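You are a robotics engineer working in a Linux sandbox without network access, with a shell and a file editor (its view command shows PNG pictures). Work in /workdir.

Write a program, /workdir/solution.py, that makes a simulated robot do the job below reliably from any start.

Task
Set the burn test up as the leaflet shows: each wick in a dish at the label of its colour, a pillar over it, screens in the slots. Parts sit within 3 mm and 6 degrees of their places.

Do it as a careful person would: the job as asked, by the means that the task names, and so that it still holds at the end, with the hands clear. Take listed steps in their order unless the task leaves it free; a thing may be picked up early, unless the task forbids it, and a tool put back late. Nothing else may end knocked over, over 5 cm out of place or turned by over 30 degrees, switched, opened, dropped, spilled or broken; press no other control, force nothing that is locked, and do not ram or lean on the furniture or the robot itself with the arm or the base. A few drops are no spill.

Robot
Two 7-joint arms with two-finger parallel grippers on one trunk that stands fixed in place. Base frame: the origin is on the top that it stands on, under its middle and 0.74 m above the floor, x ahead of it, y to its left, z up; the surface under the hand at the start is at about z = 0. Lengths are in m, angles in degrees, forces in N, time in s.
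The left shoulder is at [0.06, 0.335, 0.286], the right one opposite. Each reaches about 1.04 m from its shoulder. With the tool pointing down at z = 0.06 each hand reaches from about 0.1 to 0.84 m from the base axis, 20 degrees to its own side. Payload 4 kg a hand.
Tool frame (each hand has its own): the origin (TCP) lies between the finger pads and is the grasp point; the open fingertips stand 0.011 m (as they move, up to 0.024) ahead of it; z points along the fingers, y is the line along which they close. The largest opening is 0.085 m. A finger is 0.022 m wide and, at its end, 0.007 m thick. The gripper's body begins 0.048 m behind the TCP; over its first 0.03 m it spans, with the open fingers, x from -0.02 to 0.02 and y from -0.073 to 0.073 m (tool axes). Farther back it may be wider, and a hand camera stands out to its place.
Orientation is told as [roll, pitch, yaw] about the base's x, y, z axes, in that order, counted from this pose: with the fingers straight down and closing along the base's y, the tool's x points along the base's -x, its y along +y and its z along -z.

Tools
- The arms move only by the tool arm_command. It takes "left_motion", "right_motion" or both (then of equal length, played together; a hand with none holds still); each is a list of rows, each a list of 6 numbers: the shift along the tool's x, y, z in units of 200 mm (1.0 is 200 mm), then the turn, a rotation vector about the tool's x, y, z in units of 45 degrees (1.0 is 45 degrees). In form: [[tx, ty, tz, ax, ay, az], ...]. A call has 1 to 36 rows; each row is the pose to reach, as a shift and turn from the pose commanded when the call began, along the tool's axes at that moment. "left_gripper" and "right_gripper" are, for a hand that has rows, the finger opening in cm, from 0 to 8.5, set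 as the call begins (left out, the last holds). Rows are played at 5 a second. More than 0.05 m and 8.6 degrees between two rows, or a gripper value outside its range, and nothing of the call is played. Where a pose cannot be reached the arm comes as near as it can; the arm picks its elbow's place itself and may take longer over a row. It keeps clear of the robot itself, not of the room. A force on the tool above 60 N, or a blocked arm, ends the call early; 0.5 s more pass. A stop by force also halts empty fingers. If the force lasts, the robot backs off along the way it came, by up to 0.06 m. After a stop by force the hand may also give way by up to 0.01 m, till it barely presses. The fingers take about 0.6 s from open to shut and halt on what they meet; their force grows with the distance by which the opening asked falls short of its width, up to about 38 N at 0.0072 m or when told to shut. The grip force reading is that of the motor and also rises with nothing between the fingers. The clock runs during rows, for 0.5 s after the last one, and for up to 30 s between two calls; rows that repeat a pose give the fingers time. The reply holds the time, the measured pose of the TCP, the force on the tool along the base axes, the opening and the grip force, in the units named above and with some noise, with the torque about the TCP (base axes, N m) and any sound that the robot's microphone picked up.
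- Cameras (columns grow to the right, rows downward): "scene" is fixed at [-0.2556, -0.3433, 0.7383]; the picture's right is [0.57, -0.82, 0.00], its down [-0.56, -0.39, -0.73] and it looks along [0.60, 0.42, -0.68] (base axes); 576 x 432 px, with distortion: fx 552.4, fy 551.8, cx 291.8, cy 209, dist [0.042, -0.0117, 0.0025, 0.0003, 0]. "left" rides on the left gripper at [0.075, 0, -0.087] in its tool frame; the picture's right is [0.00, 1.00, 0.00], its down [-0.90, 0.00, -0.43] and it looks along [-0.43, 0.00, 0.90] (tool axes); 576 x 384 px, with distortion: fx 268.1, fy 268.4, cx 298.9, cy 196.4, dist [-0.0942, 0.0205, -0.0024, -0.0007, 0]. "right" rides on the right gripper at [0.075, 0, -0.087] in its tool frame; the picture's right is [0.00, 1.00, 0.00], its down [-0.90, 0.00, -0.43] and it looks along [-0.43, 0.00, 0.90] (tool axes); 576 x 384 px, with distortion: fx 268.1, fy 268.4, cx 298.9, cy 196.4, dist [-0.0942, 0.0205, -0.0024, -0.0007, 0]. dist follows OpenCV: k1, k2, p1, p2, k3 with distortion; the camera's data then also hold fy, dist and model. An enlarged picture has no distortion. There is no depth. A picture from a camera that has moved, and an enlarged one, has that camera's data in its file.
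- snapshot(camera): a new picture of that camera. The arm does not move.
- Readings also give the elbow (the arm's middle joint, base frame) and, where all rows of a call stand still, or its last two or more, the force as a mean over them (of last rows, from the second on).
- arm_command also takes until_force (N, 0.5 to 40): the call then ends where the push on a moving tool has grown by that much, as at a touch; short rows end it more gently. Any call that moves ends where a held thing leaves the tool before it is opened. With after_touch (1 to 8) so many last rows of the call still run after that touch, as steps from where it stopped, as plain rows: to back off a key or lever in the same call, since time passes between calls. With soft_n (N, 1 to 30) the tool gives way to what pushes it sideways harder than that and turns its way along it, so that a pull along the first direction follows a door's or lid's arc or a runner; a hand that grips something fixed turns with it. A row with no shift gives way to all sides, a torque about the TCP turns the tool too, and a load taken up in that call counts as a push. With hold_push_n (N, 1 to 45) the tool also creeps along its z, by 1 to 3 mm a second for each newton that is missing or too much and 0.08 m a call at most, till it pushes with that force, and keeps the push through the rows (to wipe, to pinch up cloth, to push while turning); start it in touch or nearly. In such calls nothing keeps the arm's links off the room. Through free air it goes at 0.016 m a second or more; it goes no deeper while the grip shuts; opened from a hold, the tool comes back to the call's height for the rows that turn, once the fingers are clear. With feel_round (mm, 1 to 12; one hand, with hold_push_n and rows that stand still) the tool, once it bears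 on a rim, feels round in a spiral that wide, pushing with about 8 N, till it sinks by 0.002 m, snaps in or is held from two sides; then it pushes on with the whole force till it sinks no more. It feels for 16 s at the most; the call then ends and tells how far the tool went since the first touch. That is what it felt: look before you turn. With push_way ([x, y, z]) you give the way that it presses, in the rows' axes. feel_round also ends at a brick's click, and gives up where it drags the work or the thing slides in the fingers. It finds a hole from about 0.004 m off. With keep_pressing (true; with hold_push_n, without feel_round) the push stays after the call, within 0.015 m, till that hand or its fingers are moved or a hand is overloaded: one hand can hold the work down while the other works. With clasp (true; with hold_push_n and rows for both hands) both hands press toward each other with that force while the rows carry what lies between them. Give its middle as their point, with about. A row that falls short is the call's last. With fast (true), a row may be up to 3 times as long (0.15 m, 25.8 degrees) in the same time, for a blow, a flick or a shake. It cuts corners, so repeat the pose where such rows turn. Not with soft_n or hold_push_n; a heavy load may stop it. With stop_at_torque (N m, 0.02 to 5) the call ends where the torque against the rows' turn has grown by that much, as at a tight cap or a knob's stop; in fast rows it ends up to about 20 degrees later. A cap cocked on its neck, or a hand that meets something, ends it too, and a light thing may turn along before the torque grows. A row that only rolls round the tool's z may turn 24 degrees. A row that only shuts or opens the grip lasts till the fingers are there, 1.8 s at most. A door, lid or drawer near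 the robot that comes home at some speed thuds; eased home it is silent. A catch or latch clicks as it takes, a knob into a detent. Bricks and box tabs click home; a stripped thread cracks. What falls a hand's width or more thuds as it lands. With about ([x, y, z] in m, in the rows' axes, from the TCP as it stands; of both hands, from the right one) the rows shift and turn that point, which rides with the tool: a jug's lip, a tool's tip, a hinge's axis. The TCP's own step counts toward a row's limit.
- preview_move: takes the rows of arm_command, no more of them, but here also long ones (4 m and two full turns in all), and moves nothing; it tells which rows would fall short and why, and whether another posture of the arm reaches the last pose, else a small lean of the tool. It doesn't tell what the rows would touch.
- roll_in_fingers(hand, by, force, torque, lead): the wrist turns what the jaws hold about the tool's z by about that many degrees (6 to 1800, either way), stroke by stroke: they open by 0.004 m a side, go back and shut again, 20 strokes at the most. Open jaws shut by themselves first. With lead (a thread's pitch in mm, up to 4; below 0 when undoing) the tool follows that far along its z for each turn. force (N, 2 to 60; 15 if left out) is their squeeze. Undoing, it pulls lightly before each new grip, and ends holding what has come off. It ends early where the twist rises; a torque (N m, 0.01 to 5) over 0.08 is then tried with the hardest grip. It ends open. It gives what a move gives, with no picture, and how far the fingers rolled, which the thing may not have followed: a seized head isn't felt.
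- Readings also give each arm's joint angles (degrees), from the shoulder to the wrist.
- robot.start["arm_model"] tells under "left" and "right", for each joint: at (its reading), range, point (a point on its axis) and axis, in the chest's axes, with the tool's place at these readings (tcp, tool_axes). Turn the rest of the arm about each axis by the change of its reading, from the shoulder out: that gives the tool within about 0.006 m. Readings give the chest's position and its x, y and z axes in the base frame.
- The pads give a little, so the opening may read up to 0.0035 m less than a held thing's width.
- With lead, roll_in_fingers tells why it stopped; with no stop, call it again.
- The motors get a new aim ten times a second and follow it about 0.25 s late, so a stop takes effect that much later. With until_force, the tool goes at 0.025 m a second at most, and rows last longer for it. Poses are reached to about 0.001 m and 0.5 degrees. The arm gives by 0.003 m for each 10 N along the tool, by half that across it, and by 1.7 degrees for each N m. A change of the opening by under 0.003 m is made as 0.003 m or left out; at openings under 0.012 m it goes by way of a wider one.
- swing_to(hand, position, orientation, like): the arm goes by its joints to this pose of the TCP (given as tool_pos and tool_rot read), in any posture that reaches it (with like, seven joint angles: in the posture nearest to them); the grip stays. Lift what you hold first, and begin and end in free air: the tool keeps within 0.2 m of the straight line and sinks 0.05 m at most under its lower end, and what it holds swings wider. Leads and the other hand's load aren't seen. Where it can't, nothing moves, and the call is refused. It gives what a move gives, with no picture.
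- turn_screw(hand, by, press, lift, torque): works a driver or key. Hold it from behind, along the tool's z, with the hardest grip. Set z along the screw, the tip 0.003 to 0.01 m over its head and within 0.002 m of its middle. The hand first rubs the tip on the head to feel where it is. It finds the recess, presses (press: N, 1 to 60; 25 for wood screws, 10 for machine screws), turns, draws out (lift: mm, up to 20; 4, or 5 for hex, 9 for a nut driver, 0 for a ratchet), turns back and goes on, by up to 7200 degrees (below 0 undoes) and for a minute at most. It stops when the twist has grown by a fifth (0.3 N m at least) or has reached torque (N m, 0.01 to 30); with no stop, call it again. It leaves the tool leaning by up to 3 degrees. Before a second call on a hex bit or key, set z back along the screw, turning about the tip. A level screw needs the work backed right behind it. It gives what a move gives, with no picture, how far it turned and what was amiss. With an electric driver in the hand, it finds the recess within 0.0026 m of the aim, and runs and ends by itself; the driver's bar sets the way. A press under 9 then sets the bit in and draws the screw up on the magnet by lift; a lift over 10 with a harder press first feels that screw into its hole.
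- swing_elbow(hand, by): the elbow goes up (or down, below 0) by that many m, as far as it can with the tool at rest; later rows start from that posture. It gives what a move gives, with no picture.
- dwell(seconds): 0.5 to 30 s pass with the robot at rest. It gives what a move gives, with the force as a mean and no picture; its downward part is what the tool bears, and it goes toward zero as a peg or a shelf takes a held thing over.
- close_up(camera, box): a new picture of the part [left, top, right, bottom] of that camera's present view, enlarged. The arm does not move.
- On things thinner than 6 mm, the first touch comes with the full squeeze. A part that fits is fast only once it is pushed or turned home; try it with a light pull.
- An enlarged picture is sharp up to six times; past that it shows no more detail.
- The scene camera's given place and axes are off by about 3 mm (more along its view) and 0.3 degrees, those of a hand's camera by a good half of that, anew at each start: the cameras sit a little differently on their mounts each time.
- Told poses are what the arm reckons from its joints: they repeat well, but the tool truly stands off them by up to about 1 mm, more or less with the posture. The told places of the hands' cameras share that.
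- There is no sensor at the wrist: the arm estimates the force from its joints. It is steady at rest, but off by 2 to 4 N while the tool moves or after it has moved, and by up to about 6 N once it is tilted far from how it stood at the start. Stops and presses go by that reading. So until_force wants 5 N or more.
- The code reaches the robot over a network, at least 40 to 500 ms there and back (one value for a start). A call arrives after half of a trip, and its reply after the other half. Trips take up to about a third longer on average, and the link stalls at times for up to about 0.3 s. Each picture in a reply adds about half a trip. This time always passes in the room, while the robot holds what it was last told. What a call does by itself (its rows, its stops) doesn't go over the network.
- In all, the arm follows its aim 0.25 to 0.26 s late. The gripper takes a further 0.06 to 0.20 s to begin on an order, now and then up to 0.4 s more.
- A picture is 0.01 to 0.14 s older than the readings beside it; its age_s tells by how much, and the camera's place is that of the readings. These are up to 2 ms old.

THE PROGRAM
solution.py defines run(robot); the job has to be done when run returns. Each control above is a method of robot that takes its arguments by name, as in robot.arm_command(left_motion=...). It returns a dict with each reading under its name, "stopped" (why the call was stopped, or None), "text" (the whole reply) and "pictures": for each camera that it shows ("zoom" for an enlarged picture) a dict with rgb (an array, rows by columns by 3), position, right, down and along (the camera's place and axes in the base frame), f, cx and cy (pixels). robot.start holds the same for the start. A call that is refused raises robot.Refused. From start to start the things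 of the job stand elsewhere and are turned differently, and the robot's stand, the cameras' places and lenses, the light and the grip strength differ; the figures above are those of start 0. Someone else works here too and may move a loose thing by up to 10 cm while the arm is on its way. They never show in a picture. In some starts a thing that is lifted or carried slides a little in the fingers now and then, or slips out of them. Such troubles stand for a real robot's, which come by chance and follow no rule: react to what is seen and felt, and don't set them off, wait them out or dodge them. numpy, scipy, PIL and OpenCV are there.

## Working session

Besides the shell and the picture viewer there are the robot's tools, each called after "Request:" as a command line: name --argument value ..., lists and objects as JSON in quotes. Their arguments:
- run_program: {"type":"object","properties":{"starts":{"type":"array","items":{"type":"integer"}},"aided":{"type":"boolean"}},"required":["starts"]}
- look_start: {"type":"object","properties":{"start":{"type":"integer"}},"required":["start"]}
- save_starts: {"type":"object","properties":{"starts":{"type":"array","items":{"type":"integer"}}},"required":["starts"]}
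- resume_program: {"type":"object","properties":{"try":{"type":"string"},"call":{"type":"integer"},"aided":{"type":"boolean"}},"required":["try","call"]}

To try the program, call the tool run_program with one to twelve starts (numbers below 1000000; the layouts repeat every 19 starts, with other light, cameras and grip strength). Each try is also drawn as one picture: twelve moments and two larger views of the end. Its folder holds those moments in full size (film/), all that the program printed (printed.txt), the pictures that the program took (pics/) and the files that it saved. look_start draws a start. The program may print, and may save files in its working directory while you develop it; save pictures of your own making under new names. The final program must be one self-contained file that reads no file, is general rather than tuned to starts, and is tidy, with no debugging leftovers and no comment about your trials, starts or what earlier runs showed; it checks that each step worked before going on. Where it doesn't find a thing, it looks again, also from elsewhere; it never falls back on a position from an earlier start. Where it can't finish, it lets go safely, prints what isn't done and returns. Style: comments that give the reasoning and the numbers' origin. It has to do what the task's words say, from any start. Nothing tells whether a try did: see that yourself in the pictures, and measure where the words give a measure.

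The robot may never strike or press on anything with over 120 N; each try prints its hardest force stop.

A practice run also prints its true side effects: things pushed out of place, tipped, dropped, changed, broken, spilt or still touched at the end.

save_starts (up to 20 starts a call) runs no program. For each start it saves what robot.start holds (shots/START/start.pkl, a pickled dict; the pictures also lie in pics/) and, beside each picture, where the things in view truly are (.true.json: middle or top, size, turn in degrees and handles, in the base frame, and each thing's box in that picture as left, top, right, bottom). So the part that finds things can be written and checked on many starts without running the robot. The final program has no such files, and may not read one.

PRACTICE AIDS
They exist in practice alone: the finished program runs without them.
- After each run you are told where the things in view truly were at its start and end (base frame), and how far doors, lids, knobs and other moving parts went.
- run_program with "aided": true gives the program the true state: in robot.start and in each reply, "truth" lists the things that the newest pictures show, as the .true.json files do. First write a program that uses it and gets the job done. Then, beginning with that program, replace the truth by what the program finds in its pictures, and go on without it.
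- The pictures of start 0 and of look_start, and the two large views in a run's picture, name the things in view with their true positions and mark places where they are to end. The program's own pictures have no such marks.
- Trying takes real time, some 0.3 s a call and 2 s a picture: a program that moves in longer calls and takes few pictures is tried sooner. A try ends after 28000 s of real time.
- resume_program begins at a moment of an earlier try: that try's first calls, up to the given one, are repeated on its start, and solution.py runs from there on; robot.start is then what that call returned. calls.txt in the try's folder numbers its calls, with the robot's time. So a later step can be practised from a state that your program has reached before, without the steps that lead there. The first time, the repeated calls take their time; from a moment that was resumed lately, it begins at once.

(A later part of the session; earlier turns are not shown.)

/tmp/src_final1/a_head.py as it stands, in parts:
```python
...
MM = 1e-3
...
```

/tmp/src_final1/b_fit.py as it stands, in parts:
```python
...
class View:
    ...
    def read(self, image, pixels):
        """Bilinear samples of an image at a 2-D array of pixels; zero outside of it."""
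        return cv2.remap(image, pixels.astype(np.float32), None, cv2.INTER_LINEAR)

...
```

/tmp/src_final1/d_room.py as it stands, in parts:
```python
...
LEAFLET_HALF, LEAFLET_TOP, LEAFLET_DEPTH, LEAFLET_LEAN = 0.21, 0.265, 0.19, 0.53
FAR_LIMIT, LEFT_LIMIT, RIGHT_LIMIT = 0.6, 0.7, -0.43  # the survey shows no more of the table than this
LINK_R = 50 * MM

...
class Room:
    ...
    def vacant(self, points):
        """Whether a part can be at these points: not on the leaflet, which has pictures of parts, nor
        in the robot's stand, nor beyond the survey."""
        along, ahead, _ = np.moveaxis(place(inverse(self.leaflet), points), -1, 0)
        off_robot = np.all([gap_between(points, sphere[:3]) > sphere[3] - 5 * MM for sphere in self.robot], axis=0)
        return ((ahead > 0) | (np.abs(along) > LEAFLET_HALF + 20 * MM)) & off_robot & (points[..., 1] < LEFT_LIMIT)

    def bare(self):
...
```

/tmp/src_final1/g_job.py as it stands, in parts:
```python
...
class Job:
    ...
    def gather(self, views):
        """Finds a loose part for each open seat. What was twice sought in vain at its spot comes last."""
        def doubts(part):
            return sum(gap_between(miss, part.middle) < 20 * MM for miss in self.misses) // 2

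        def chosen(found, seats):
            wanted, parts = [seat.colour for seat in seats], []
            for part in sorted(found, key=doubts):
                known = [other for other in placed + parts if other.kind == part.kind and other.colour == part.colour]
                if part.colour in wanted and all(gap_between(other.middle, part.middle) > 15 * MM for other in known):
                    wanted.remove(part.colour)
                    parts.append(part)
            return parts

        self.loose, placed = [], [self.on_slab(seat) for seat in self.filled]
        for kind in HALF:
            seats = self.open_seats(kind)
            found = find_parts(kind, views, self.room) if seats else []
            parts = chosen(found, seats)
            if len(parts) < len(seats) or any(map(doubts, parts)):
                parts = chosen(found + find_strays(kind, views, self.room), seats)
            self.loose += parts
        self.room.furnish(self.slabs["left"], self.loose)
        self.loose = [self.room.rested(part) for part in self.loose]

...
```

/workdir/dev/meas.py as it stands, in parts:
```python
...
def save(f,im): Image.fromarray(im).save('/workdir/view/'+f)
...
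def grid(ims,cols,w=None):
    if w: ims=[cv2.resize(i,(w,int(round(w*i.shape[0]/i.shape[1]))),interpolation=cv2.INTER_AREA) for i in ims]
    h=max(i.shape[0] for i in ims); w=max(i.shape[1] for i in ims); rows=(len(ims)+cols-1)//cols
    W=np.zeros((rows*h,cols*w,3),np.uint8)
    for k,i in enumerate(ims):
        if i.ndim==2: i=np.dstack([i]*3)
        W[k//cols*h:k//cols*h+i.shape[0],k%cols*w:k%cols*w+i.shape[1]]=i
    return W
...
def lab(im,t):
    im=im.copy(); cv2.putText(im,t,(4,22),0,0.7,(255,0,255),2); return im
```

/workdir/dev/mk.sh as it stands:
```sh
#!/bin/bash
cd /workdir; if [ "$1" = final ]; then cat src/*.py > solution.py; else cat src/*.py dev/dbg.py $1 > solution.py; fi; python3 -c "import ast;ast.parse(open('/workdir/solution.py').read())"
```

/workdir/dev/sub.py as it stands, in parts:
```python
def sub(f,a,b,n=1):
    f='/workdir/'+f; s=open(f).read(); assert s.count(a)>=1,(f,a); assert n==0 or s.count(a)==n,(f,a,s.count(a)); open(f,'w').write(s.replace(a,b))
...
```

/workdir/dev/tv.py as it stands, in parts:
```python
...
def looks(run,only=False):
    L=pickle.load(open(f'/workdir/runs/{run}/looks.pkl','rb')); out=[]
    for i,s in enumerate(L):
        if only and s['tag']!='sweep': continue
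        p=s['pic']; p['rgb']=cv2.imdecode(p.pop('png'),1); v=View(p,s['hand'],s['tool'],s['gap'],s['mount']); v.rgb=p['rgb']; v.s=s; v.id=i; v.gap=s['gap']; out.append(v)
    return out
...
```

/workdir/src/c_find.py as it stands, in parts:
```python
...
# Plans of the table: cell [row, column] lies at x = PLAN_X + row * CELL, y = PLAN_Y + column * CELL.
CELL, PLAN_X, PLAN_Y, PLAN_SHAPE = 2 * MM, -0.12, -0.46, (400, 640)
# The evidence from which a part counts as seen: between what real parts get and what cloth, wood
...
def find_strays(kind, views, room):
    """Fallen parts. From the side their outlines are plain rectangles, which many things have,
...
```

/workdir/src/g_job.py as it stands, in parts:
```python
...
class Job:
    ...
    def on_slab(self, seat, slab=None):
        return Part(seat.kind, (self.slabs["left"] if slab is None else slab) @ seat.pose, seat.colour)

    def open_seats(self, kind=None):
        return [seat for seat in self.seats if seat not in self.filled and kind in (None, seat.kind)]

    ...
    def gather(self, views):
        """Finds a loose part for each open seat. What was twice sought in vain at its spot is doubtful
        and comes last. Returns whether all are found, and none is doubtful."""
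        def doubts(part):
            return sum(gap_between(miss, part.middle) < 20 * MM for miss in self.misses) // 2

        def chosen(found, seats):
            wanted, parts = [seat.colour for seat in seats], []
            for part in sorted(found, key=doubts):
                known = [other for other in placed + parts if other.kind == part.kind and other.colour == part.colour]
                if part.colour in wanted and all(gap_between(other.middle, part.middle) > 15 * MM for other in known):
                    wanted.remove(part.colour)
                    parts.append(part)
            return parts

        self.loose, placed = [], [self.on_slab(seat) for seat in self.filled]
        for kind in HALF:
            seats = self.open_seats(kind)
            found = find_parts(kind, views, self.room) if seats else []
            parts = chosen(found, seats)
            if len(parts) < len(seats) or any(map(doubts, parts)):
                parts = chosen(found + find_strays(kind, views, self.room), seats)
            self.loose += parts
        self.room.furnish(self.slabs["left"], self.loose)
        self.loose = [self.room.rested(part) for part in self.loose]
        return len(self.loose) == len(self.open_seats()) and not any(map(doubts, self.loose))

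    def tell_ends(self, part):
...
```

Request:
resume_program --try "039_start175" --call 374

```text
start 175: the program ran to its end; ended at 1105 s after 214 calls; force stops 0; side effects: none; picture: runs/040_start175/film.png
truly, at the start (base frame, m): burn test slab middle [0.247, 0.166, 0.012], turned -161.0 degrees; drip dish middle [0.125, 0.419, 0.017], turned -170.0 degrees; red test wick middle [0.135, 0.505, 0.034], turned 155.0 degrees; test pillar middle [0.071, -0.081, 0.026], turned 30.0 degrees; drip dish middle [0.213, 0.368, 0.019], turned 121.0 degrees; green test wick middle [0.196, 0.491, 0.043], turned -176.0 degrees; test pillar middle [0.16, -0.14, 0.035], turned -90.0 degrees; drip dish middle [0.359, 0.32, 0.017], turned -136.0 degrees; blue test wick middle [0.364, 0.541, 0.005], turned 28.0 degrees; draught screen middle [0.284, -0.095, 0.057], turned -90.0 degrees; draught screen middle [0.349, -0.095, 0.057], turned -90.0 degrees; burn test leaflet middle [0.522, 0.169, 0.133], turned -89.0 degrees; screen board middle [0.25, -0.095, 0.014], turned -90.0 degrees; green t-shirt middle [0.244, -0.343, 0.036], its own corners (two of the hem, then the upper outer ends) [[0.164, -0.34, 0.003], [0.239, -0.321, 0.002], [0.262, -0.443, 0.001], [0.184, -0.272, 0.003]], the middle of its top edge [0.337, -0.397, 0.002], 18% lying open; dish board middle [0.254, 0.412, 0.005], turned -91.0 degrees
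truly, at the end (base frame, m): burn test slab middle [0.247, 0.166, 0.012], turned -161.0 degrees; drip dish middle [0.25, 0.159, 0.025], turned 43.0 degrees; test pillar middle [0.155, 0.126, 0.048], turned 47.0 degrees; drip dish middle [0.345, 0.191, 0.025], turned 156.0 degrees; green test wick middle [0.25, 0.159, 0.053], turned 176.0 degrees; test pillar middle [0.345, 0.19, 0.048], turned -42.0 degrees; drip dish middle [0.155, 0.127, 0.025], turned -158.0 degrees; blue test wick middle [0.155, 0.126, 0.053], turned 4.0 degrees; test pillar middle [0.25, 0.158, 0.048], turned -117.0 degrees; draught screen middle [0.297, 0.179, 0.057], turned -71.0 degrees; draught screen middle [0.199, 0.146, 0.056], turned -71.0 degrees; green t-shirt middle [0.244, -0.343, 0.036], its own corners (two of the hem, then the upper outer ends) [[0.164, -0.34, 0.003], [0.239, -0.321, 0.002], [0.262, -0.443, 0.001], [0.184, -0.272, 0.003]], the middle of its top edge [0.337, -0.397, 0.002], 18% lying open; burn test leaflet middle [0.522, 0.169, 0.133], turned -89.0 degrees; dish board middle [0.254, 0.412, 0.005], turned -91.0 degrees; screen board middle [0.248, -0.095, 0.014], turned -90.0 degrees
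1105 The burn test is set up.
```

```bash
cd /workdir; grep -nE "GATHER|SURVEY|PLAN|PRINT|strays|swing" runs/040_start175/log.txt | cut -c1-220 | head -60; grep -c . /tmp/mv0.txt; grep FAIL /tmp/mv0.txt; cat > /tmp/v.py <<'E'
exec(open('/workdir/dev/tv.py').read())
V=looks('040_start175')
R=[v for v in V if abs(v.tool[2,3]-0.32)<0.01 and abs(v.tool[0,2]+0.26)<0.03]
save('a.png',grid([lab(v.rgb.copy(),str(v.id)) for v in R[:8]],3,520))
E
python3 /tmp/v.py
```

```text
1: 704.2    swing#2 l [440. 480. 320.] dq 2
2: 716.9    swing#17 r [ 440. -160.  320.] dq 0
3: 741.9    swing#31 l [244.4 168.  160. ] dq 1
4: 746.8    swing#33 l [244.4 168.  160. ] dq 3
5: 751.7    swing#35 l [244.4 168.  160. ] dq 4
6: 755.9    swing#37 l [330. 520. 360.] dq 9
7: 759.3    swing#38 r [244.4 168.  160. ] dq 1
8: 764.9    swing#40 r [244.4 168.  160. ] dq 0
9: 768.7    swing#42 r [244.4 168.  160. ] dq 2
10: 768.7   strays dish [([155.0, 128.0, 25.0], 1), ([249.0, 160.0, 23.0], 0), ([170.0, 122.0, 66.0], 99), ([265.0, 162.0, 64.0], 89)]
11: 768.7   strays wick []
12: 768.7   strays pillar [([218.0, -94.0, 34.0], 1), ([344.0, 190.0, 48.0], 1), ([256.0, 586.0, 47.0], 107)]
13: 768.7 GATHER [('dish', [155.0, 128.0, 24.0], 0), ('dish', [249.0, 159.0, 24.0], 0), ('dish', [170.0, 122.0, 66.0], 99), ('green wick', [250.0, 160.0, 58.0], 0), ('blue wick', [154.0, 128.0, 54.0], 0), ('pillar', [218
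14: 805.6    swing#44 r [ 360. -300.  360.] dq 10
15: 807.2    swing#45 l [260. 620. 320.] dq 1
16: 808.7    swing#47 l [180. 600. 320.] dq 4
17: 810.2    swing#49 l [200. 520. 320.] dq 3
18: 814.4    swing#51 l [230. 200. 320.] dq 5
19: 816.2    swing#53 l [190. 100. 320.] dq 16
20: 821.2    swing#55 l [330. 520. 360.] dq 7
21: 824.4    swing#56 r [190. -50. 320.] dq 4
22: 825.7    swing#58 r [ 190. -130.  320.] dq 0
23: 827.5    swing#60 r [ 250. -200.  320.] dq 8
24: 827.5   strays wick []
25: 827.5 GATHER [('dish', [155.0, 128.0, 25.0], 0), ('dish', [249.0, 159.0, 24.0], 0), ('dish', [-119.0, -61.0, 20.0], 41), ('green wick', [250.0, 159.0, 54.0], 0), ('blue wick', [154.0, 127.0, 52.0], 0), ('pillar', [-2
27: 857.9    swing#62 r [230.  152.4 160. ] dq 1
28: 863.2    swing#69 r [230.  152.4 160. ] dq 1
29: 867.3    swing#76 r [230.  152.4 160. ] dq 1
36: 867.3 SURVEY [('dish', [-119.0, -61.0, 20.0], 41), ('pillar', [-22.0, -95.0, 26.0], 0), ('pillar', [218.0, -94.0, 35.0], 0), ('screen', [284.0, -94.0, 56.0], 2), ('screen', [349.0, -94.0, 55.0], 1)]
37: 867.3 PLAN pillar left lean 10 tilt 0 cost 0.6 [218.2 -94.1  35. ] -> [249.  158.8  48. ] 
38: 875.7    swing#83 r [ 360. -300.  360.] dq 11
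39: 880.5    swing#84 l [228.5 -96.8 160. ] dq 1
59: 914.3    swing#100 l [249.  158.8 160. ] dq 2
60: 919.3    swing#103 l [249.  158.8 160. ] dq 2
61: 924.3    swing#106 l [249.  158.8 160. ] dq 1
64: 924.3 PLAN pillar left lean 10 tilt 0 cost 0.8 [-21.8 -95.   26. ] -> [154.1 127.2  48. ] 
65: 928.1    swing#109 l [ -21.8 -105.7  160. ] dq 2
85: 967.4    swing#125 l [154.1 127.2 160. ] dq 1
86: 972.3    swing#128 l [154.1 127.2 160. ] dq 14
87: 977.2    swing#131 l [154.1 127.2 160. ] dq 8
90: 977.2 PLAN screen right lean 0 tilt 1 cost 0.4 [348.9 -94.3  55.4] -> [200.3 146.7  56.5] 
91: 983.2    swing#134 l [330. 520. 360.] dq 5
92: 986.7    swing#135 r [346.5 -94.3 160. ] dq 2
115:1019.0    swing#153 r [200.3 146.7 160. ] dq 2
116:1023.9    swing#156 r [200.3 146.7 160. ] dq 0
117:1027.7    swing#159 r [200.3 146.7 160. ] dq 2
120:1027.7 PLAN screen right lean 10 tilt 2 cost 0.5 [284.  -94.2  55.7] -> [295.2 178.3  56.5] 
121:1036.8    swing#162 r [281.  -82.2 160. ] dq 0
144:1065.8    swing#180 r [295.2 178.3 160. ] dq 1
145:1070.7    swing#183 r [295.2 178.3 160. ] dq 1
146:1075.2    swing#186 r [295.2 178.3 160. ] dq 1
150:1082.6    swing#189 r [ 360. -300.  360.] dq 11
151:1091.3    swing#190 l [248.5 160.3 160. ] dq 2
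152:1096.6    swing#197 l [248.5 160.3 160. ] dq 5
153:1101.9    swing#204 l [248.5 160.3 160. ] dq 2
162:1104.9 PRINT The burn test is set up.
251
4 dish [42, 423, 18] tilt 18 FAIL 21s
4 dish [66, 428, 18] tilt 18 FAIL 17s
13 green wick [395, 648, 6] tilt 97 FAIL 0s
13 pillar [103, 1, 26] tilt 0 FAIL 25s
```

View /workdir/view/a.png

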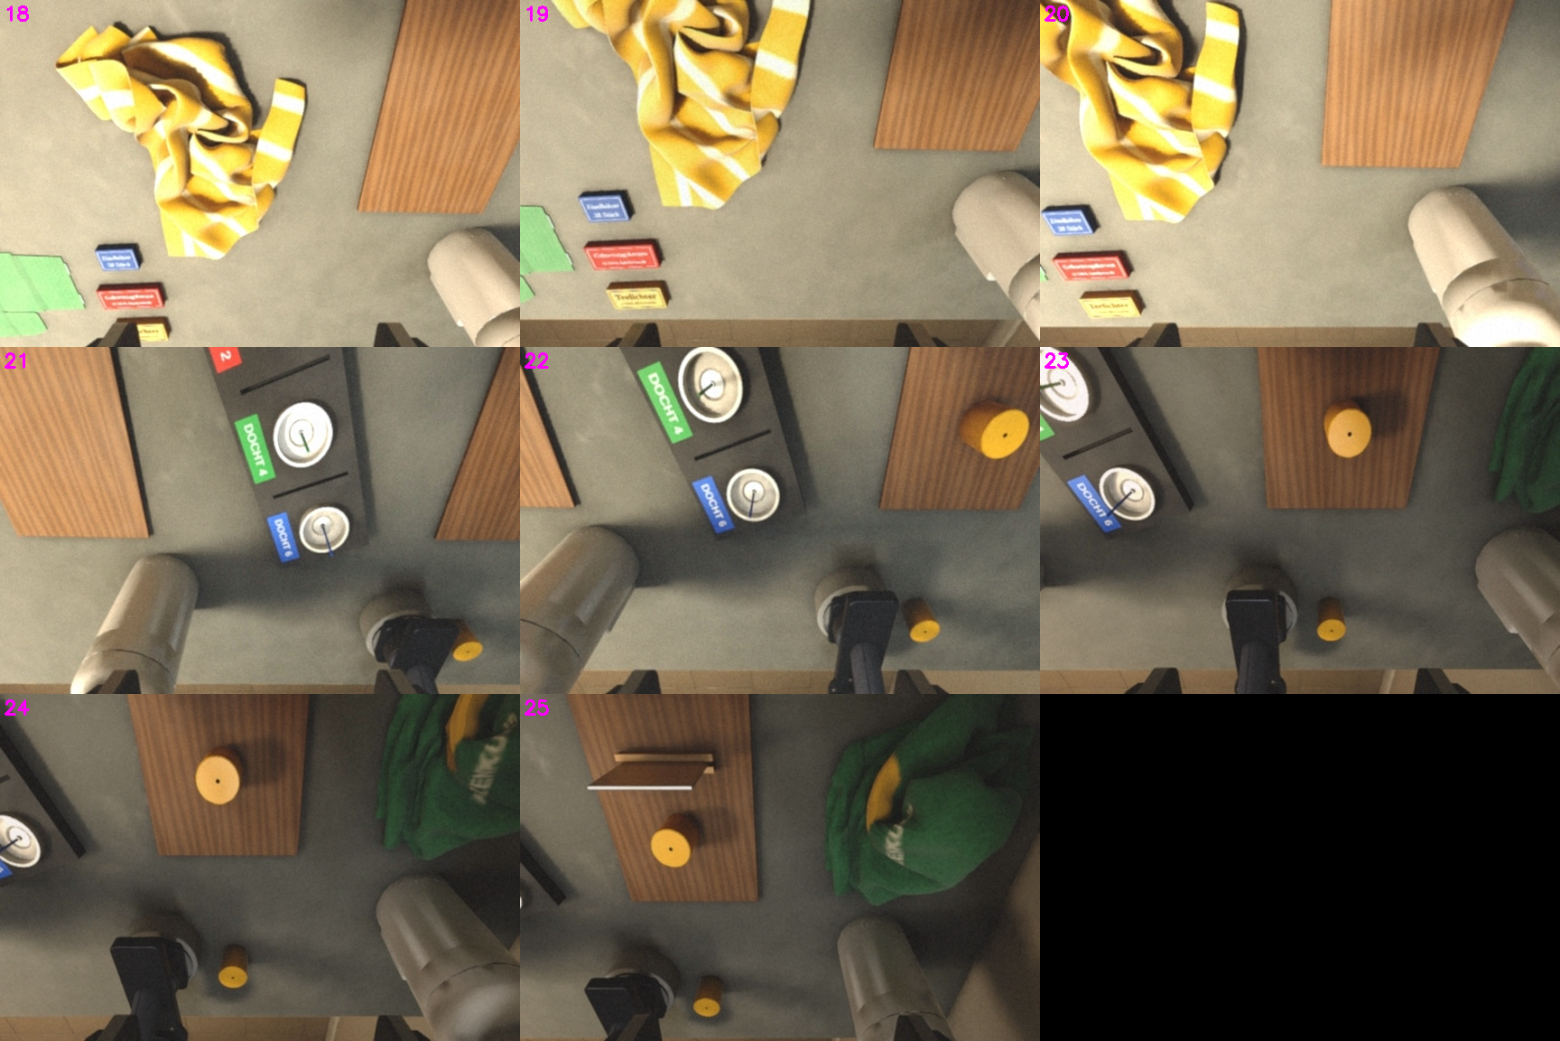

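```bash
cd /workdir; cat > /tmp/e8.py <<'E'
exec(open('/workdir/dev/sub.py').read())
sub('src/c_find.py','2 * MM, -0.12, -0.46, (400, 640)','2 * MM, -0.08, -0.46, (380, 640)')
sub('src/d_room.py','''FAR_LIMIT, LEFT_LIMIT, RIGHT_LIMIT = 0.6, 0.7, -0.43  # the survey shows no more of the table than this
''','''# The survey shows no more of the table than this; its edge lies just behind the robot's post.
BACK_LIMIT, FAR_LIMIT, LEFT_LIMIT, RIGHT_LIMIT = -0.07, 0.6, 0.7, -0.43
''')
sub('src/d_room.py','''        return ((ahead > 0) | (np.abs(along) > LEAFLET_HALF + 20 * MM)) & off_robot & (points[..., 1] < LEFT_LIMIT)
''','''        surveyed = (points[..., 0] > BACK_LIMIT) & (points[..., 1] < LEFT_LIMIT)
        return ((ahead > 0) | (np.abs(along) > LEAFLET_HALF + 20 * MM)) & off_robot & surveyed
''')
sub('src/g_job.py','''What was twice sought in vain at its spot is doubtful
        and comes last. Returns whether all are found, and none is doubtful."""''','''What was twice sought in vain at its spot comes last.
        Returns whether all were plain to see; if not, more pictures are worth taking."""''')
sub('src/g_job.py','''        self.loose, placed = [], [self.on_slab(seat) for seat in self.filled]
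''','''        self.loose, placed, plain = [], [self.on_slab(seat) for seat in self.filled], True
''')
sub('src/g_job.py','''                parts = chosen(found + find_strays(kind, views, self.room), seats)
''','''                parts, plain = chosen(found + find_strays(kind, views, self.room), seats), False
''')
sub('src/g_job.py','''        return len(self.loose) == len(self.open_seats()) and not any(map(doubts, self.loose))
''','''        return plain
''')
E
python3 /tmp/e8.py; dev/mk.sh; awk 'length>120' src/*.py; grep -c . /tmp/mv0.txt; grep FAIL /tmp/mv0.txt; cat dev/drop.py; cat dev/resurvey.py; grep -h "not where it was\|missed the" runs/0[2-3]*/printed.txt | sed 's/^[0-9]* //' | sort | uniq -c
```

```text
251
4 dish [42, 423, 18] tilt 18 FAIL 21s
4 dish [66, 428, 18] tilt 18 FAIL 17s
13 green wick [395, 648, 6] tilt 97 FAIL 0s
13 pillar [103, 1, 26] tilt 0 FAIL 25s

# ---- dev: drop things on purpose
import random
_DROP=dict(dish=0.4,wick=0.4,pillar=0.4,screen=0.6); _DONE={}
_move=Arm.move
def _dropping(arm,goals,**k):
    kind=_ST['tag'].split()[-1] if _ST['tag'] else ''
    if k.get('step')==0.025:
        rnd=random.Random(int(abs(arm.tool[0,3])*1e6))
        if _DONE.get(kind,0)<2 and rnd.random()<_DROP[kind]:
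            _DONE[kind]=_DONE.get(kind,0)+1
            poses=split(arm.aim,goals,0.025,6); n=rnd.randrange(2,len(poses))
            arm.follow(poses[:n],**k); _log('DROP',kind,n,len(poses),_mm(arm.tool[:3,3]))
            arm.follow([arm.aim]*3,**{arm.hand+'_gripper':100*GRIPS[kind].wide})
            arm.grip(GRIPS[kind].shut)
            raise Trouble('dropped a %s'%kind)
    return _move(arm,goals,**k)
Arm.move=_dropping
MOST_TROUBLES=12
_pr=print
def print(*a):
    if 'Trouble' in a[0]: _log('PRINT',*a)
    else: _pr(*a)

_tr=Job.transfer
def _tr2(self,plan,seats,giver=None):
    _tr(self,plan,seats,giver)
    if plan.goal not in seats and not giver and plan.part not in self.loose: raise Trouble('TEST resurvey')
Job.transfer=_tr2
      3 Trouble: the blue wick is not where it was
      9 Trouble: the dish is not where it was
      6 Trouble: the fingers missed the blue wick
      6 Trouble: the fingers missed the dish
      1 Trouble: the fingers missed the pillar
     10 Trouble: the fingers missed the red wick
      4 Trouble: the pillar is not where it was
      3 Trouble: the red wick is not where it was
     12 Trouble: the slab is not where it was
```

```bash
cd /workdir; dev/mk.sh dev/drop.py; cp -r src /tmp/src_e8
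```

```text
(no output)
```

Request:
run_program --starts '[23,29,31,46]'

```text
start 23: the program ran to its end; ended at 2073 s after 1060 calls; force stops 0; side effects: none; picture: runs/041_start23/film.png
truly, at the start (base frame, m): burn test slab middle [0.247, 0.166, 0.012], turned -161.0 degrees; drip dish middle [0.125, 0.419, 0.017], turned -170.0 degrees; red test wick middle [0.134, 0.505, 0.034], turned 155.0 degrees; drip dish middle [0.213, 0.368, 0.019], turned 121.0 degrees; green test wick middle [0.196, 0.491, 0.043], turned -176.0 degrees; test pillar middle [0.16, -0.14, 0.035], turned -90.0 degrees; drip dish middle [0.359, 0.32, 0.017], turned -136.0 degrees; blue test wick middle [0.364, 0.542, 0.005], turned 28.0 degrees; test pillar middle [0.218, -0.095, 0.035], turned -90.0 degrees; draught screen middle [0.284, -0.095, 0.057], turned -90.0 degrees; draught screen middle [0.349, -0.095, 0.057], turned -90.0 degrees; burn test leaflet middle [0.522, 0.17, 0.133], turned -89.0 degrees; green t-shirt middle [0.244, -0.343, 0.036], its own corners (two of the hem, then the upper outer ends) [[0.164, -0.34, 0.003], [0.24, -0.321, 0.002], [0.262, -0.443, 0.001], [0.185, -0.272, 0.003]], the middle of its top edge [0.338, -0.396, 0.002], 18% lying open; screen board middle [0.25, -0.095, 0.014], turned -90.0 degrees; dish board middle [0.253, 0.412, 0.005], turned -91.0 degrees
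truly, at the end (base frame, m): burn test slab middle [0.247, 0.166, 0.012], turned -161.0 degrees; drip dish middle [0.25, 0.158, 0.025], turned 97.0 degrees; test pillar middle [0.345, 0.19, 0.048], turned 95.0 degrees; drip dish middle [0.345, 0.19, 0.025], turned -141.0 degrees; green test wick middle [0.249, 0.158, 0.053], turned 98.0 degrees; test pillar middle [0.249, 0.158, 0.048], turned -89.0 degrees; drip dish middle [0.155, 0.127, 0.025], turned -160.0 degrees; blue test wick middle [0.155, 0.127, 0.053], turned -157.0 degrees; test pillar middle [0.155, 0.127, 0.048], turned 12.0 degrees; draught screen middle [0.199, 0.146, 0.056], turned -71.0 degrees; burn test leaflet middle [0.522, 0.17, 0.133], turned -89.0 degrees; dish board middle [0.253, 0.412, 0.005], turned -91.0 degrees; yellow tea towel middle [0.232, 0.693, 0.021], its own corners [[0.327, 0.774, 0.001], [0.279, 0.686, 0.001], [0.283, 0.602, 0.001], [0.059, 0.749, 0.001]], 24% lying open; screen board middle [0.252, -0.093, 0.014], turned -90.0 degrees
217 A dish is askew.
881 A blue wick is askew.
2073 Not done: screen

start 29: the program ran to its end; ended at 1894 s after 977 calls; force stops 0; side effects: none; picture: runs/041_start29/film.png
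truly, at the start (base frame, m): burn test slab middle [0.266, 0.184, 0.012], turned 20.0 degrees; drip dish middle [0.156, 0.375, 0.019], turned 134.0 degrees; red test wick middle [0.111, 0.483, 0.005], turned 54.0 degrees; drip dish middle [0.266, 0.418, 0.019], turned -7.0 degrees; green test wick middle [0.198, 0.506, 0.043], turned -94.0 degrees; test pillar middle [0.16, -0.14, 0.035], turned -90.0 degrees; drip dish middle [0.374, 0.405, 0.019], turned -121.0 degrees; blue test wick middle [0.36, 0.55, 0.005], turned 2.0 degrees; test pillar middle [0.218, -0.095, 0.035], turned -90.0 degrees; draught screen middle [0.284, -0.095, 0.057], turned -90.0 degrees; draught screen middle [0.349, -0.095, 0.057], turned -90.0 degrees; burn test leaflet middle [0.533, 0.131, 0.133], turned -90.0 degrees; screen board middle [0.25, -0.095, 0.014], turned -90.0 degrees; green t-shirt middle [0.244, -0.343, 0.036], its own corners (two of the hem, then the upper outer ends) [[0.164, -0.34, 0.003], [0.24, -0.321, 0.002], [0.262, -0.443, 0.001], [0.185, -0.272, 0.003]], the middle of its top edge [0.338, -0.396, 0.002], 18% lying open; dish board middle [0.27, 0.431, 0.005], turned -96.0 degrees
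truly, at the end (base frame, m): burn test slab middle [0.266, 0.184, 0.012], turned 20.0 degrees; drip dish middle [0.169, 0.157, 0.025], turned -175.0 degrees; red test wick middle [0.17, 0.156, 0.053], turned 125.0 degrees; test pillar middle [0.068, -0.08, 0.019], turned 92.0 degrees; drip dish middle [0.264, 0.191, 0.025], turned -62.0 degrees; test pillar middle [0.358, 0.226, 0.048], turned -39.0 degrees; drip dish middle [0.357, 0.226, 0.025], turned -160.0 degrees; blue test wick middle [0.358, 0.226, 0.053], turned 130.0 degrees; test pillar middle [0.264, 0.19, 0.048], turned -55.0 degrees; draught screen middle [0.284, -0.095, 0.057], turned -90.0 degrees; draught screen middle [0.349, -0.095, 0.057], turned -90.0 degrees; screen board middle [0.25, -0.095, 0.014], turned -90.0 degrees; green t-shirt middle [0.244, -0.343, 0.036], its own corners (two of the hem, then the upper outer ends) [[0.164, -0.34, 0.003], [0.24, -0.321, 0.002], [0.262, -0.443, 0.001], [0.185, -0.272, 0.003]], the middle of its top edge [0.338, -0.396, 0.002], 18% lying open
1894 Not done: pillar, screen, screen

start 31: the program ran to its end; ended at 1759 s after 911 calls; force stops 0; side effects: none; picture: runs/041_start31/film.png
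truly, at the start (base frame, m): burn test slab middle [0.313, 0.108, 0.012], turned 92.0 degrees; drip dish middle [0.214, 0.344, 0.019], turned -172.0 degrees; red test wick middle [0.262, 0.485, 0.005], turned 1.0 degrees; test pillar middle [0.089, -0.098, 0.026], turned -116.0 degrees; drip dish middle [0.338, 0.322, 0.019], turned -86.0 degrees; green test wick middle [0.333, 0.407, 0.043], turned -86.0 degrees; test pillar middle [0.26, -0.19, 0.035], turned -90.0 degrees; drip dish middle [0.416, 0.355, 0.019], turned 85.0 degrees; blue test wick middle [0.399, 0.445, 0.043], turned 89.0 degrees; test pillar middle [0.318, -0.145, 0.035], turned -90.0 degrees; draught screen middle [0.384, -0.145, 0.057], turned -90.0 degrees; draught screen middle [0.449, -0.145, 0.057], turned -90.0 degrees; burn test leaflet middle [0.615, 0.183, 0.133], turned -87.0 degrees; green t-shirt middle [0.344, -0.393, 0.036], its own corners (two of the hem, then the upper outer ends) [[0.264, -0.39, 0.003], [0.339, -0.371, 0.002], [0.362, -0.493, 0.001], [0.284, -0.322, 0.003]], the middle of its top edge [0.437, -0.447, 0.002], 18% lying open; screen board middle [0.35, -0.145, 0.014], turned -90.0 degrees; dish board middle [0.336, 0.362, 0.005], turned -86.0 degrees
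truly, at the end (base frame, m): burn test slab middle [0.313, 0.108, 0.012], turned 92.0 degrees; drip dish middle [0.306, 0.108, 0.025], turned -98.0 degrees; test pillar middle [0.309, 0.007, 0.048], turned -84.0 degrees; drip dish middle [0.302, 0.208, 0.025], turned -85.0 degrees; green test wick middle [0.306, 0.108, 0.053], turned -153.0 degrees; test pillar middle [0.306, 0.108, 0.048], turned 113.0 degrees; drip dish middle [0.309, 0.007, 0.025], turned 27.0 degrees; blue test wick middle [0.302, 0.208, 0.053], turned 36.0 degrees; test pillar middle [0.302, 0.208, 0.048], turned -48.0 degrees; draught screen middle [0.308, 0.158, 0.057], turned -178.0 degrees; draught screen middle [0.311, 0.06, 0.056], turned 2.0 degrees; green t-shirt middle [0.344, -0.393, 0.036], its own corners (two of the hem, then the upper outer ends) [[0.264, -0.39, 0.003], [0.339, -0.371, 0.002], [0.362, -0.493, 0.001], [0.284, -0.322, 0.003]], the middle of its top edge [0.437, -0.447, 0.002], 18% lying open; screen board middle [0.349, -0.145, 0.014], turned -90.0 degrees; burn test leaflet middle [0.617, 0.184, 0.133], turned -87.0 degrees; dish board middle [0.336, 0.362, 0.005], turned -86.0 degrees
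1758 The burn test is set up.

start 46: the program ran to its end; ended at 1890 s after 1006 calls; force stops 0; side effects: none; picture: runs/041_start46/film.png
truly, at the start (base frame, m): burn test slab middle [0.254, 0.167, 0.012], turned 179.0 degrees; drip dish middle [0.235, 0.31, 0.018], turned 43.0 degrees; red test wick middle [0.302, 0.379, 0.043], turned -99.0 degrees; test pillar middle [0.148, -0.098, 0.026], turned 26.0 degrees; drip dish middle [0.364, 0.349, 0.019], turned -89.0 degrees; green test wick middle [0.345, 0.413, 0.043], turned -59.0 degrees; test pillar middle [0.257, -0.19, 0.035], turned -90.0 degrees; drip dish middle [0.462, 0.27, 0.017], turned 84.0 degrees; blue test wick middle [0.459, 0.399, 0.043], turned -127.0 degrees; test pillar middle [0.316, -0.145, 0.035], turned -90.0 degrees; draught screen middle [0.381, -0.145, 0.057], turned -90.0 degrees; draught screen middle [0.446, -0.146, 0.057], turned -90.0 degrees; burn test leaflet middle [0.613, 0.082, 0.133], turned -90.0 degrees; green t-shirt middle [0.344, -0.393, 0.036], its own corners (two of the hem, then the upper outer ends) [[0.264, -0.39, 0.003], [0.34, -0.371, 0.002], [0.362, -0.493, 0.001], [0.285, -0.322, 0.003]], the middle of its top edge [0.438, -0.446, 0.002], 18% lying open; screen board middle [0.348, -0.145, 0.014], turned -90.0 degrees; dish board middle [0.364, 0.365, 0.005], turned -94.0 degrees
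truly, at the end (base frame, m): burn test slab middle [0.254, 0.167, 0.012], turned 179.0 degrees; drip dish middle [0.154, 0.16, 0.025], turned 120.0 degrees; red test wick middle [0.355, 0.157, 0.053], turned -148.0 degrees; test pillar middle [0.256, 0.159, 0.048], turned 39.0 degrees; drip dish middle [0.254, 0.159, 0.025], turned -105.0 degrees; green test wick middle [0.255, 0.158, 0.053], turned -112.0 degrees; test pillar middle [0.356, 0.157, 0.048], turned -46.0 degrees; drip dish middle [0.354, 0.157, 0.025], turned 84.0 degrees; blue test wick middle [0.155, 0.161, 0.053], turned 154.0 degrees; test pillar middle [0.155, 0.161, 0.048], turned -63.0 degrees; draught screen middle [0.253, 0.069, 0.002], turned -90.0 degrees; draught screen middle [0.304, 0.162, 0.057], turned -91.0 degrees; green t-shirt middle [0.344, -0.393, 0.036], its own corners (two of the hem, then the upper outer ends) [[0.264, -0.39, 0.003], [0.34, -0.371, 0.002], [0.362, -0.493, 0.001], [0.285, -0.322, 0.003]], the middle of its top edge [0.438, -0.446, 0.002], 18% lying open; screen board middle [0.347, -0.145, 0.014], turned -90.0 degrees; dish board middle [0.364, 0.365, 0.005], turned -94.0 degrees; burn test leaflet middle [0.613, 0.082, 0.133], turned -90.0 degrees
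1890 Not done: screen
```

```bash
cd /workdir; for s in 23 29 46; do echo "== $s"; grep -E "DROP|PRINT|SURVEY|PLAN" runs/041_start$s/log.txt | cut -c1-200 | tail -22; done
```

```text
== 23
1234.3 DROP pillar 26 29 [344.9 151.7 178.2]
1242.9 PRINT Trouble: dropped a pillar
1318.2 SURVEY [('pillar', [70.0, -81.0, 26.0], 0), ('pillar', [378.0, 109.0, 19.0], 89), ('screen', [287.0, -97.0, 56.0], 4), ('screen', [348.0, -95.0, 56.0], 1)]
1318.2 PLAN pillar left lean 60 tilt 89 cost 4.8 [378.4 108.9  18.8] -> [155.1 126.5  48. ] 
1386.3 PLAN pillar left lean 10 tilt 0 cost 0.3 [ 70.2 -81.4  26. ] -> [344.6 190.4  48. ] 
1441.9 PLAN screen right lean 0 tilt 1 cost 0.4 [348.4 -95.2  55.5] -> [201.2 146.3  56.5] 
1497.4 PLAN screen right lean 0 tilt 4 cost 0.5 [286.6 -96.6  56. ] -> [296.  178.2  56.5] 
1517.5 DROP screen 4 26 [289.7 -96.5 134.4]
1526.7 PRINT Trouble: dropped a screen
1587.3 SURVEY [('screen', [289.0, -103.0, 56.0], 3)]
1587.3 PLAN screen right lean 0 tilt 3 cost 0.5 [ 289.2 -102.8   56. ] -> [296.  178.2  56.5] 
1608.8 DROP screen 5 16 [300.7 -80.5 134.3]
1618.6 PRINT Trouble: dropped a screen
1725.3 SURVEY [('screen', [402.0, -148.0, 5.0], 90)]
1725.3 PRINT Trouble: there is no free way to move a screen
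1838.0 SURVEY [('screen', [401.0, -148.0, 5.0], 90)]
1838.0 PRINT Trouble: there is no free way to move a screen
1956.0 SURVEY [('screen', [401.0, -149.0, 7.0], 92)]
1956.0 PRINT Trouble: there is no free way to move a screen
2066.0 SURVEY [('screen', [401.0, -148.0, 5.0], 90)]
2066.0 PRINT Trouble: there is no free way to move a screen
2072.6 PRINT Not done: screen
== 29
 864.4 PLAN pillar left lean 10 tilt 0 cost 0.6 [ 72.3 -98.3  26. ] -> [263.6 191.1  48. ] 
 879.1 DROP pillar 10 30 [113.  -78.8 155. ]
 886.9 PRINT Trouble: dropped a pillar
 956.2 SURVEY [('pillar', [66.0, -79.0, 15.0], 92), ('pillar', [218.0, -94.0, 35.0], 0), ('screen', [283.0, -94.0, 55.0], 1), ('screen', [349.0, -94.0, 55.0], 2)]
 956.2 PLAN pillar left lean 10 tilt 0 cost 0.6 [217.7 -94.3  35. ] -> [263.6 191.1  48. ] 
 961.0 PRINT Trouble: the pillar is not where it was
1035.5 SURVEY [('pillar', [68.0, -80.0, 19.0], 90), ('pillar', [200.0, -142.0, 35.0], 0), ('screen', [349.0, -94.0, 56.0], 1), ('screen', [283.0, -94.0, 56.0], 1)]
1035.5 PLAN pillar left lean 10 tilt 0 cost 0.6 [ 199.5 -142.    35. ] -> [263.6 191.1  48. ] 
1091.1 PRINT Trouble: there is no free way to move a pillar
1158.8 SURVEY [('pillar', [68.0, -80.0, 19.0], 90), ('screen', [284.0, -94.0, 55.0], 2), ('screen', [349.0, -94.0, 55.0], 2)]
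1158.8 PRINT Trouble: there is no free way to move a pillar
1308.4 SURVEY [('pillar', [68.0, -81.0, 19.0], 90), ('screen', [283.0, -94.0, 55.0], 1), ('screen', [349.0, -94.0, 56.0], 2)]
1308.4 PRINT Trouble: there is no free way to move a pillar
1457.2 SURVEY [('pillar', [69.0, -81.0, 20.0], 94), ('screen', [348.0, -94.0, 56.0], 1), ('screen', [283.0, -94.0, 56.0], 1)]
1457.2 PRINT Trouble: there is no free way to move a pillar
1599.7 SURVEY [('pillar', [68.0, -80.0, 19.0], 90), ('screen', [284.0, -94.0, 56.0], 2), ('screen', [349.0, -94.0, 55.0], 2)]
1599.7 PRINT Trouble: there is no free way to move a pillar
1743.5 SURVEY [('pillar', [68.0, -81.0, 19.0], 90), ('screen', [283.0, -94.0, 55.0], 1), ('screen', [349.0, -94.0, 55.0], 2)]
1743.5 PRINT Trouble: there is no free way to move a pillar
1890.5 SURVEY [('pillar', [68.0, -81.0, 19.0], 90), ('screen', [349.0, -94.0, 56.0], 1), ('screen', [283.0, -94.0, 56.0], 1)]
1890.5 PRINT Trouble: there is no free way to move a pillar
1894.2 PRINT Not done: pillar, screen, screen
== 46
1042.5 DROP pillar 8 24 [326.9 -62.7 154.2]
1051.3 PRINT Trouble: dropped a pillar
1128.8 SURVEY [('pillar', [91.0, -60.0, 26.0], 0), ('pillar', [327.0, -19.0, 19.0], 89), ('screen', [447.0, -147.0, 56.0], 2), ('screen', [382.0, -146.0, 56.0], 2)]
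1128.8 PLAN pillar left lean 60 tilt 89 cost 4.2 [327.1 -19.4  18.6] -> [153.5 161.2  48. ] 
1192.5 PLAN pillar left lean 10 tilt 0 cost 0.5 [ 91.2 -60.2  26. ] -> [253.4 159.5  48. ] 
1247.2 PLAN screen right lean 0 tilt 2 cost 0.4 [ 446.7 -146.8   56.3] -> [203.5 164.4  56.5] 
1269.7 DROP screen 25 30 [280.4 115.9 193.4]
1278.3 PRINT Trouble: dropped a screen
1392.2 SURVEY [('screen', [381.0, -147.0, 56.0], 2)]
1392.2 PLAN screen right lean 0 tilt 2 cost 0.4 [ 380.6 -146.8   56.1] -> [203.5 164.4  56.5] 
1414.0 DROP screen 20 28 [307.1  63.  193.4]
1422.7 PRINT Trouble: dropped a screen
1535.0 SURVEY [('screen', [470.0, -141.0, 58.0], 7), ('screen', [252.0, 62.0, 2.0], 90)]
1535.0 PLAN screen right lean 0 tilt 7 cost 0.4 [ 470.3 -140.8   57.8] -> [203.5 164.4  56.5] 
1547.6 PRINT Trouble: the screen is not where it was
1656.6 SURVEY [('screen', [252.0, 63.0, 2.0], 90), ('screen', [244.0, -11.0, 2.0], 90)]
1656.6 PLAN screen right lean 90 tilt 90 cost 3.9 [243.9 -10.6   1.5] -> [302.  382.  186.5] STATION
1704.5 PLAN screen left lean 10 tilt 0 cost 0.6 [302.  382.  186.5] -> [303.5 162.7  56.5] 
1771.6 PRINT Trouble: there is no free way to move a screen
1884.7 SURVEY [('screen', [252.0, 68.0, 2.0], 90)]
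1884.7 PRINT Trouble: there is no free way to move a screen
1890.0 PRINT Not done: screen
```

```bash
cd /workdir; dev/mk.sh final; grep -c "_log\|pickle\|_DROP" solution.py; cp solution.py /tmp/final_e8.py
```

```text
0
```

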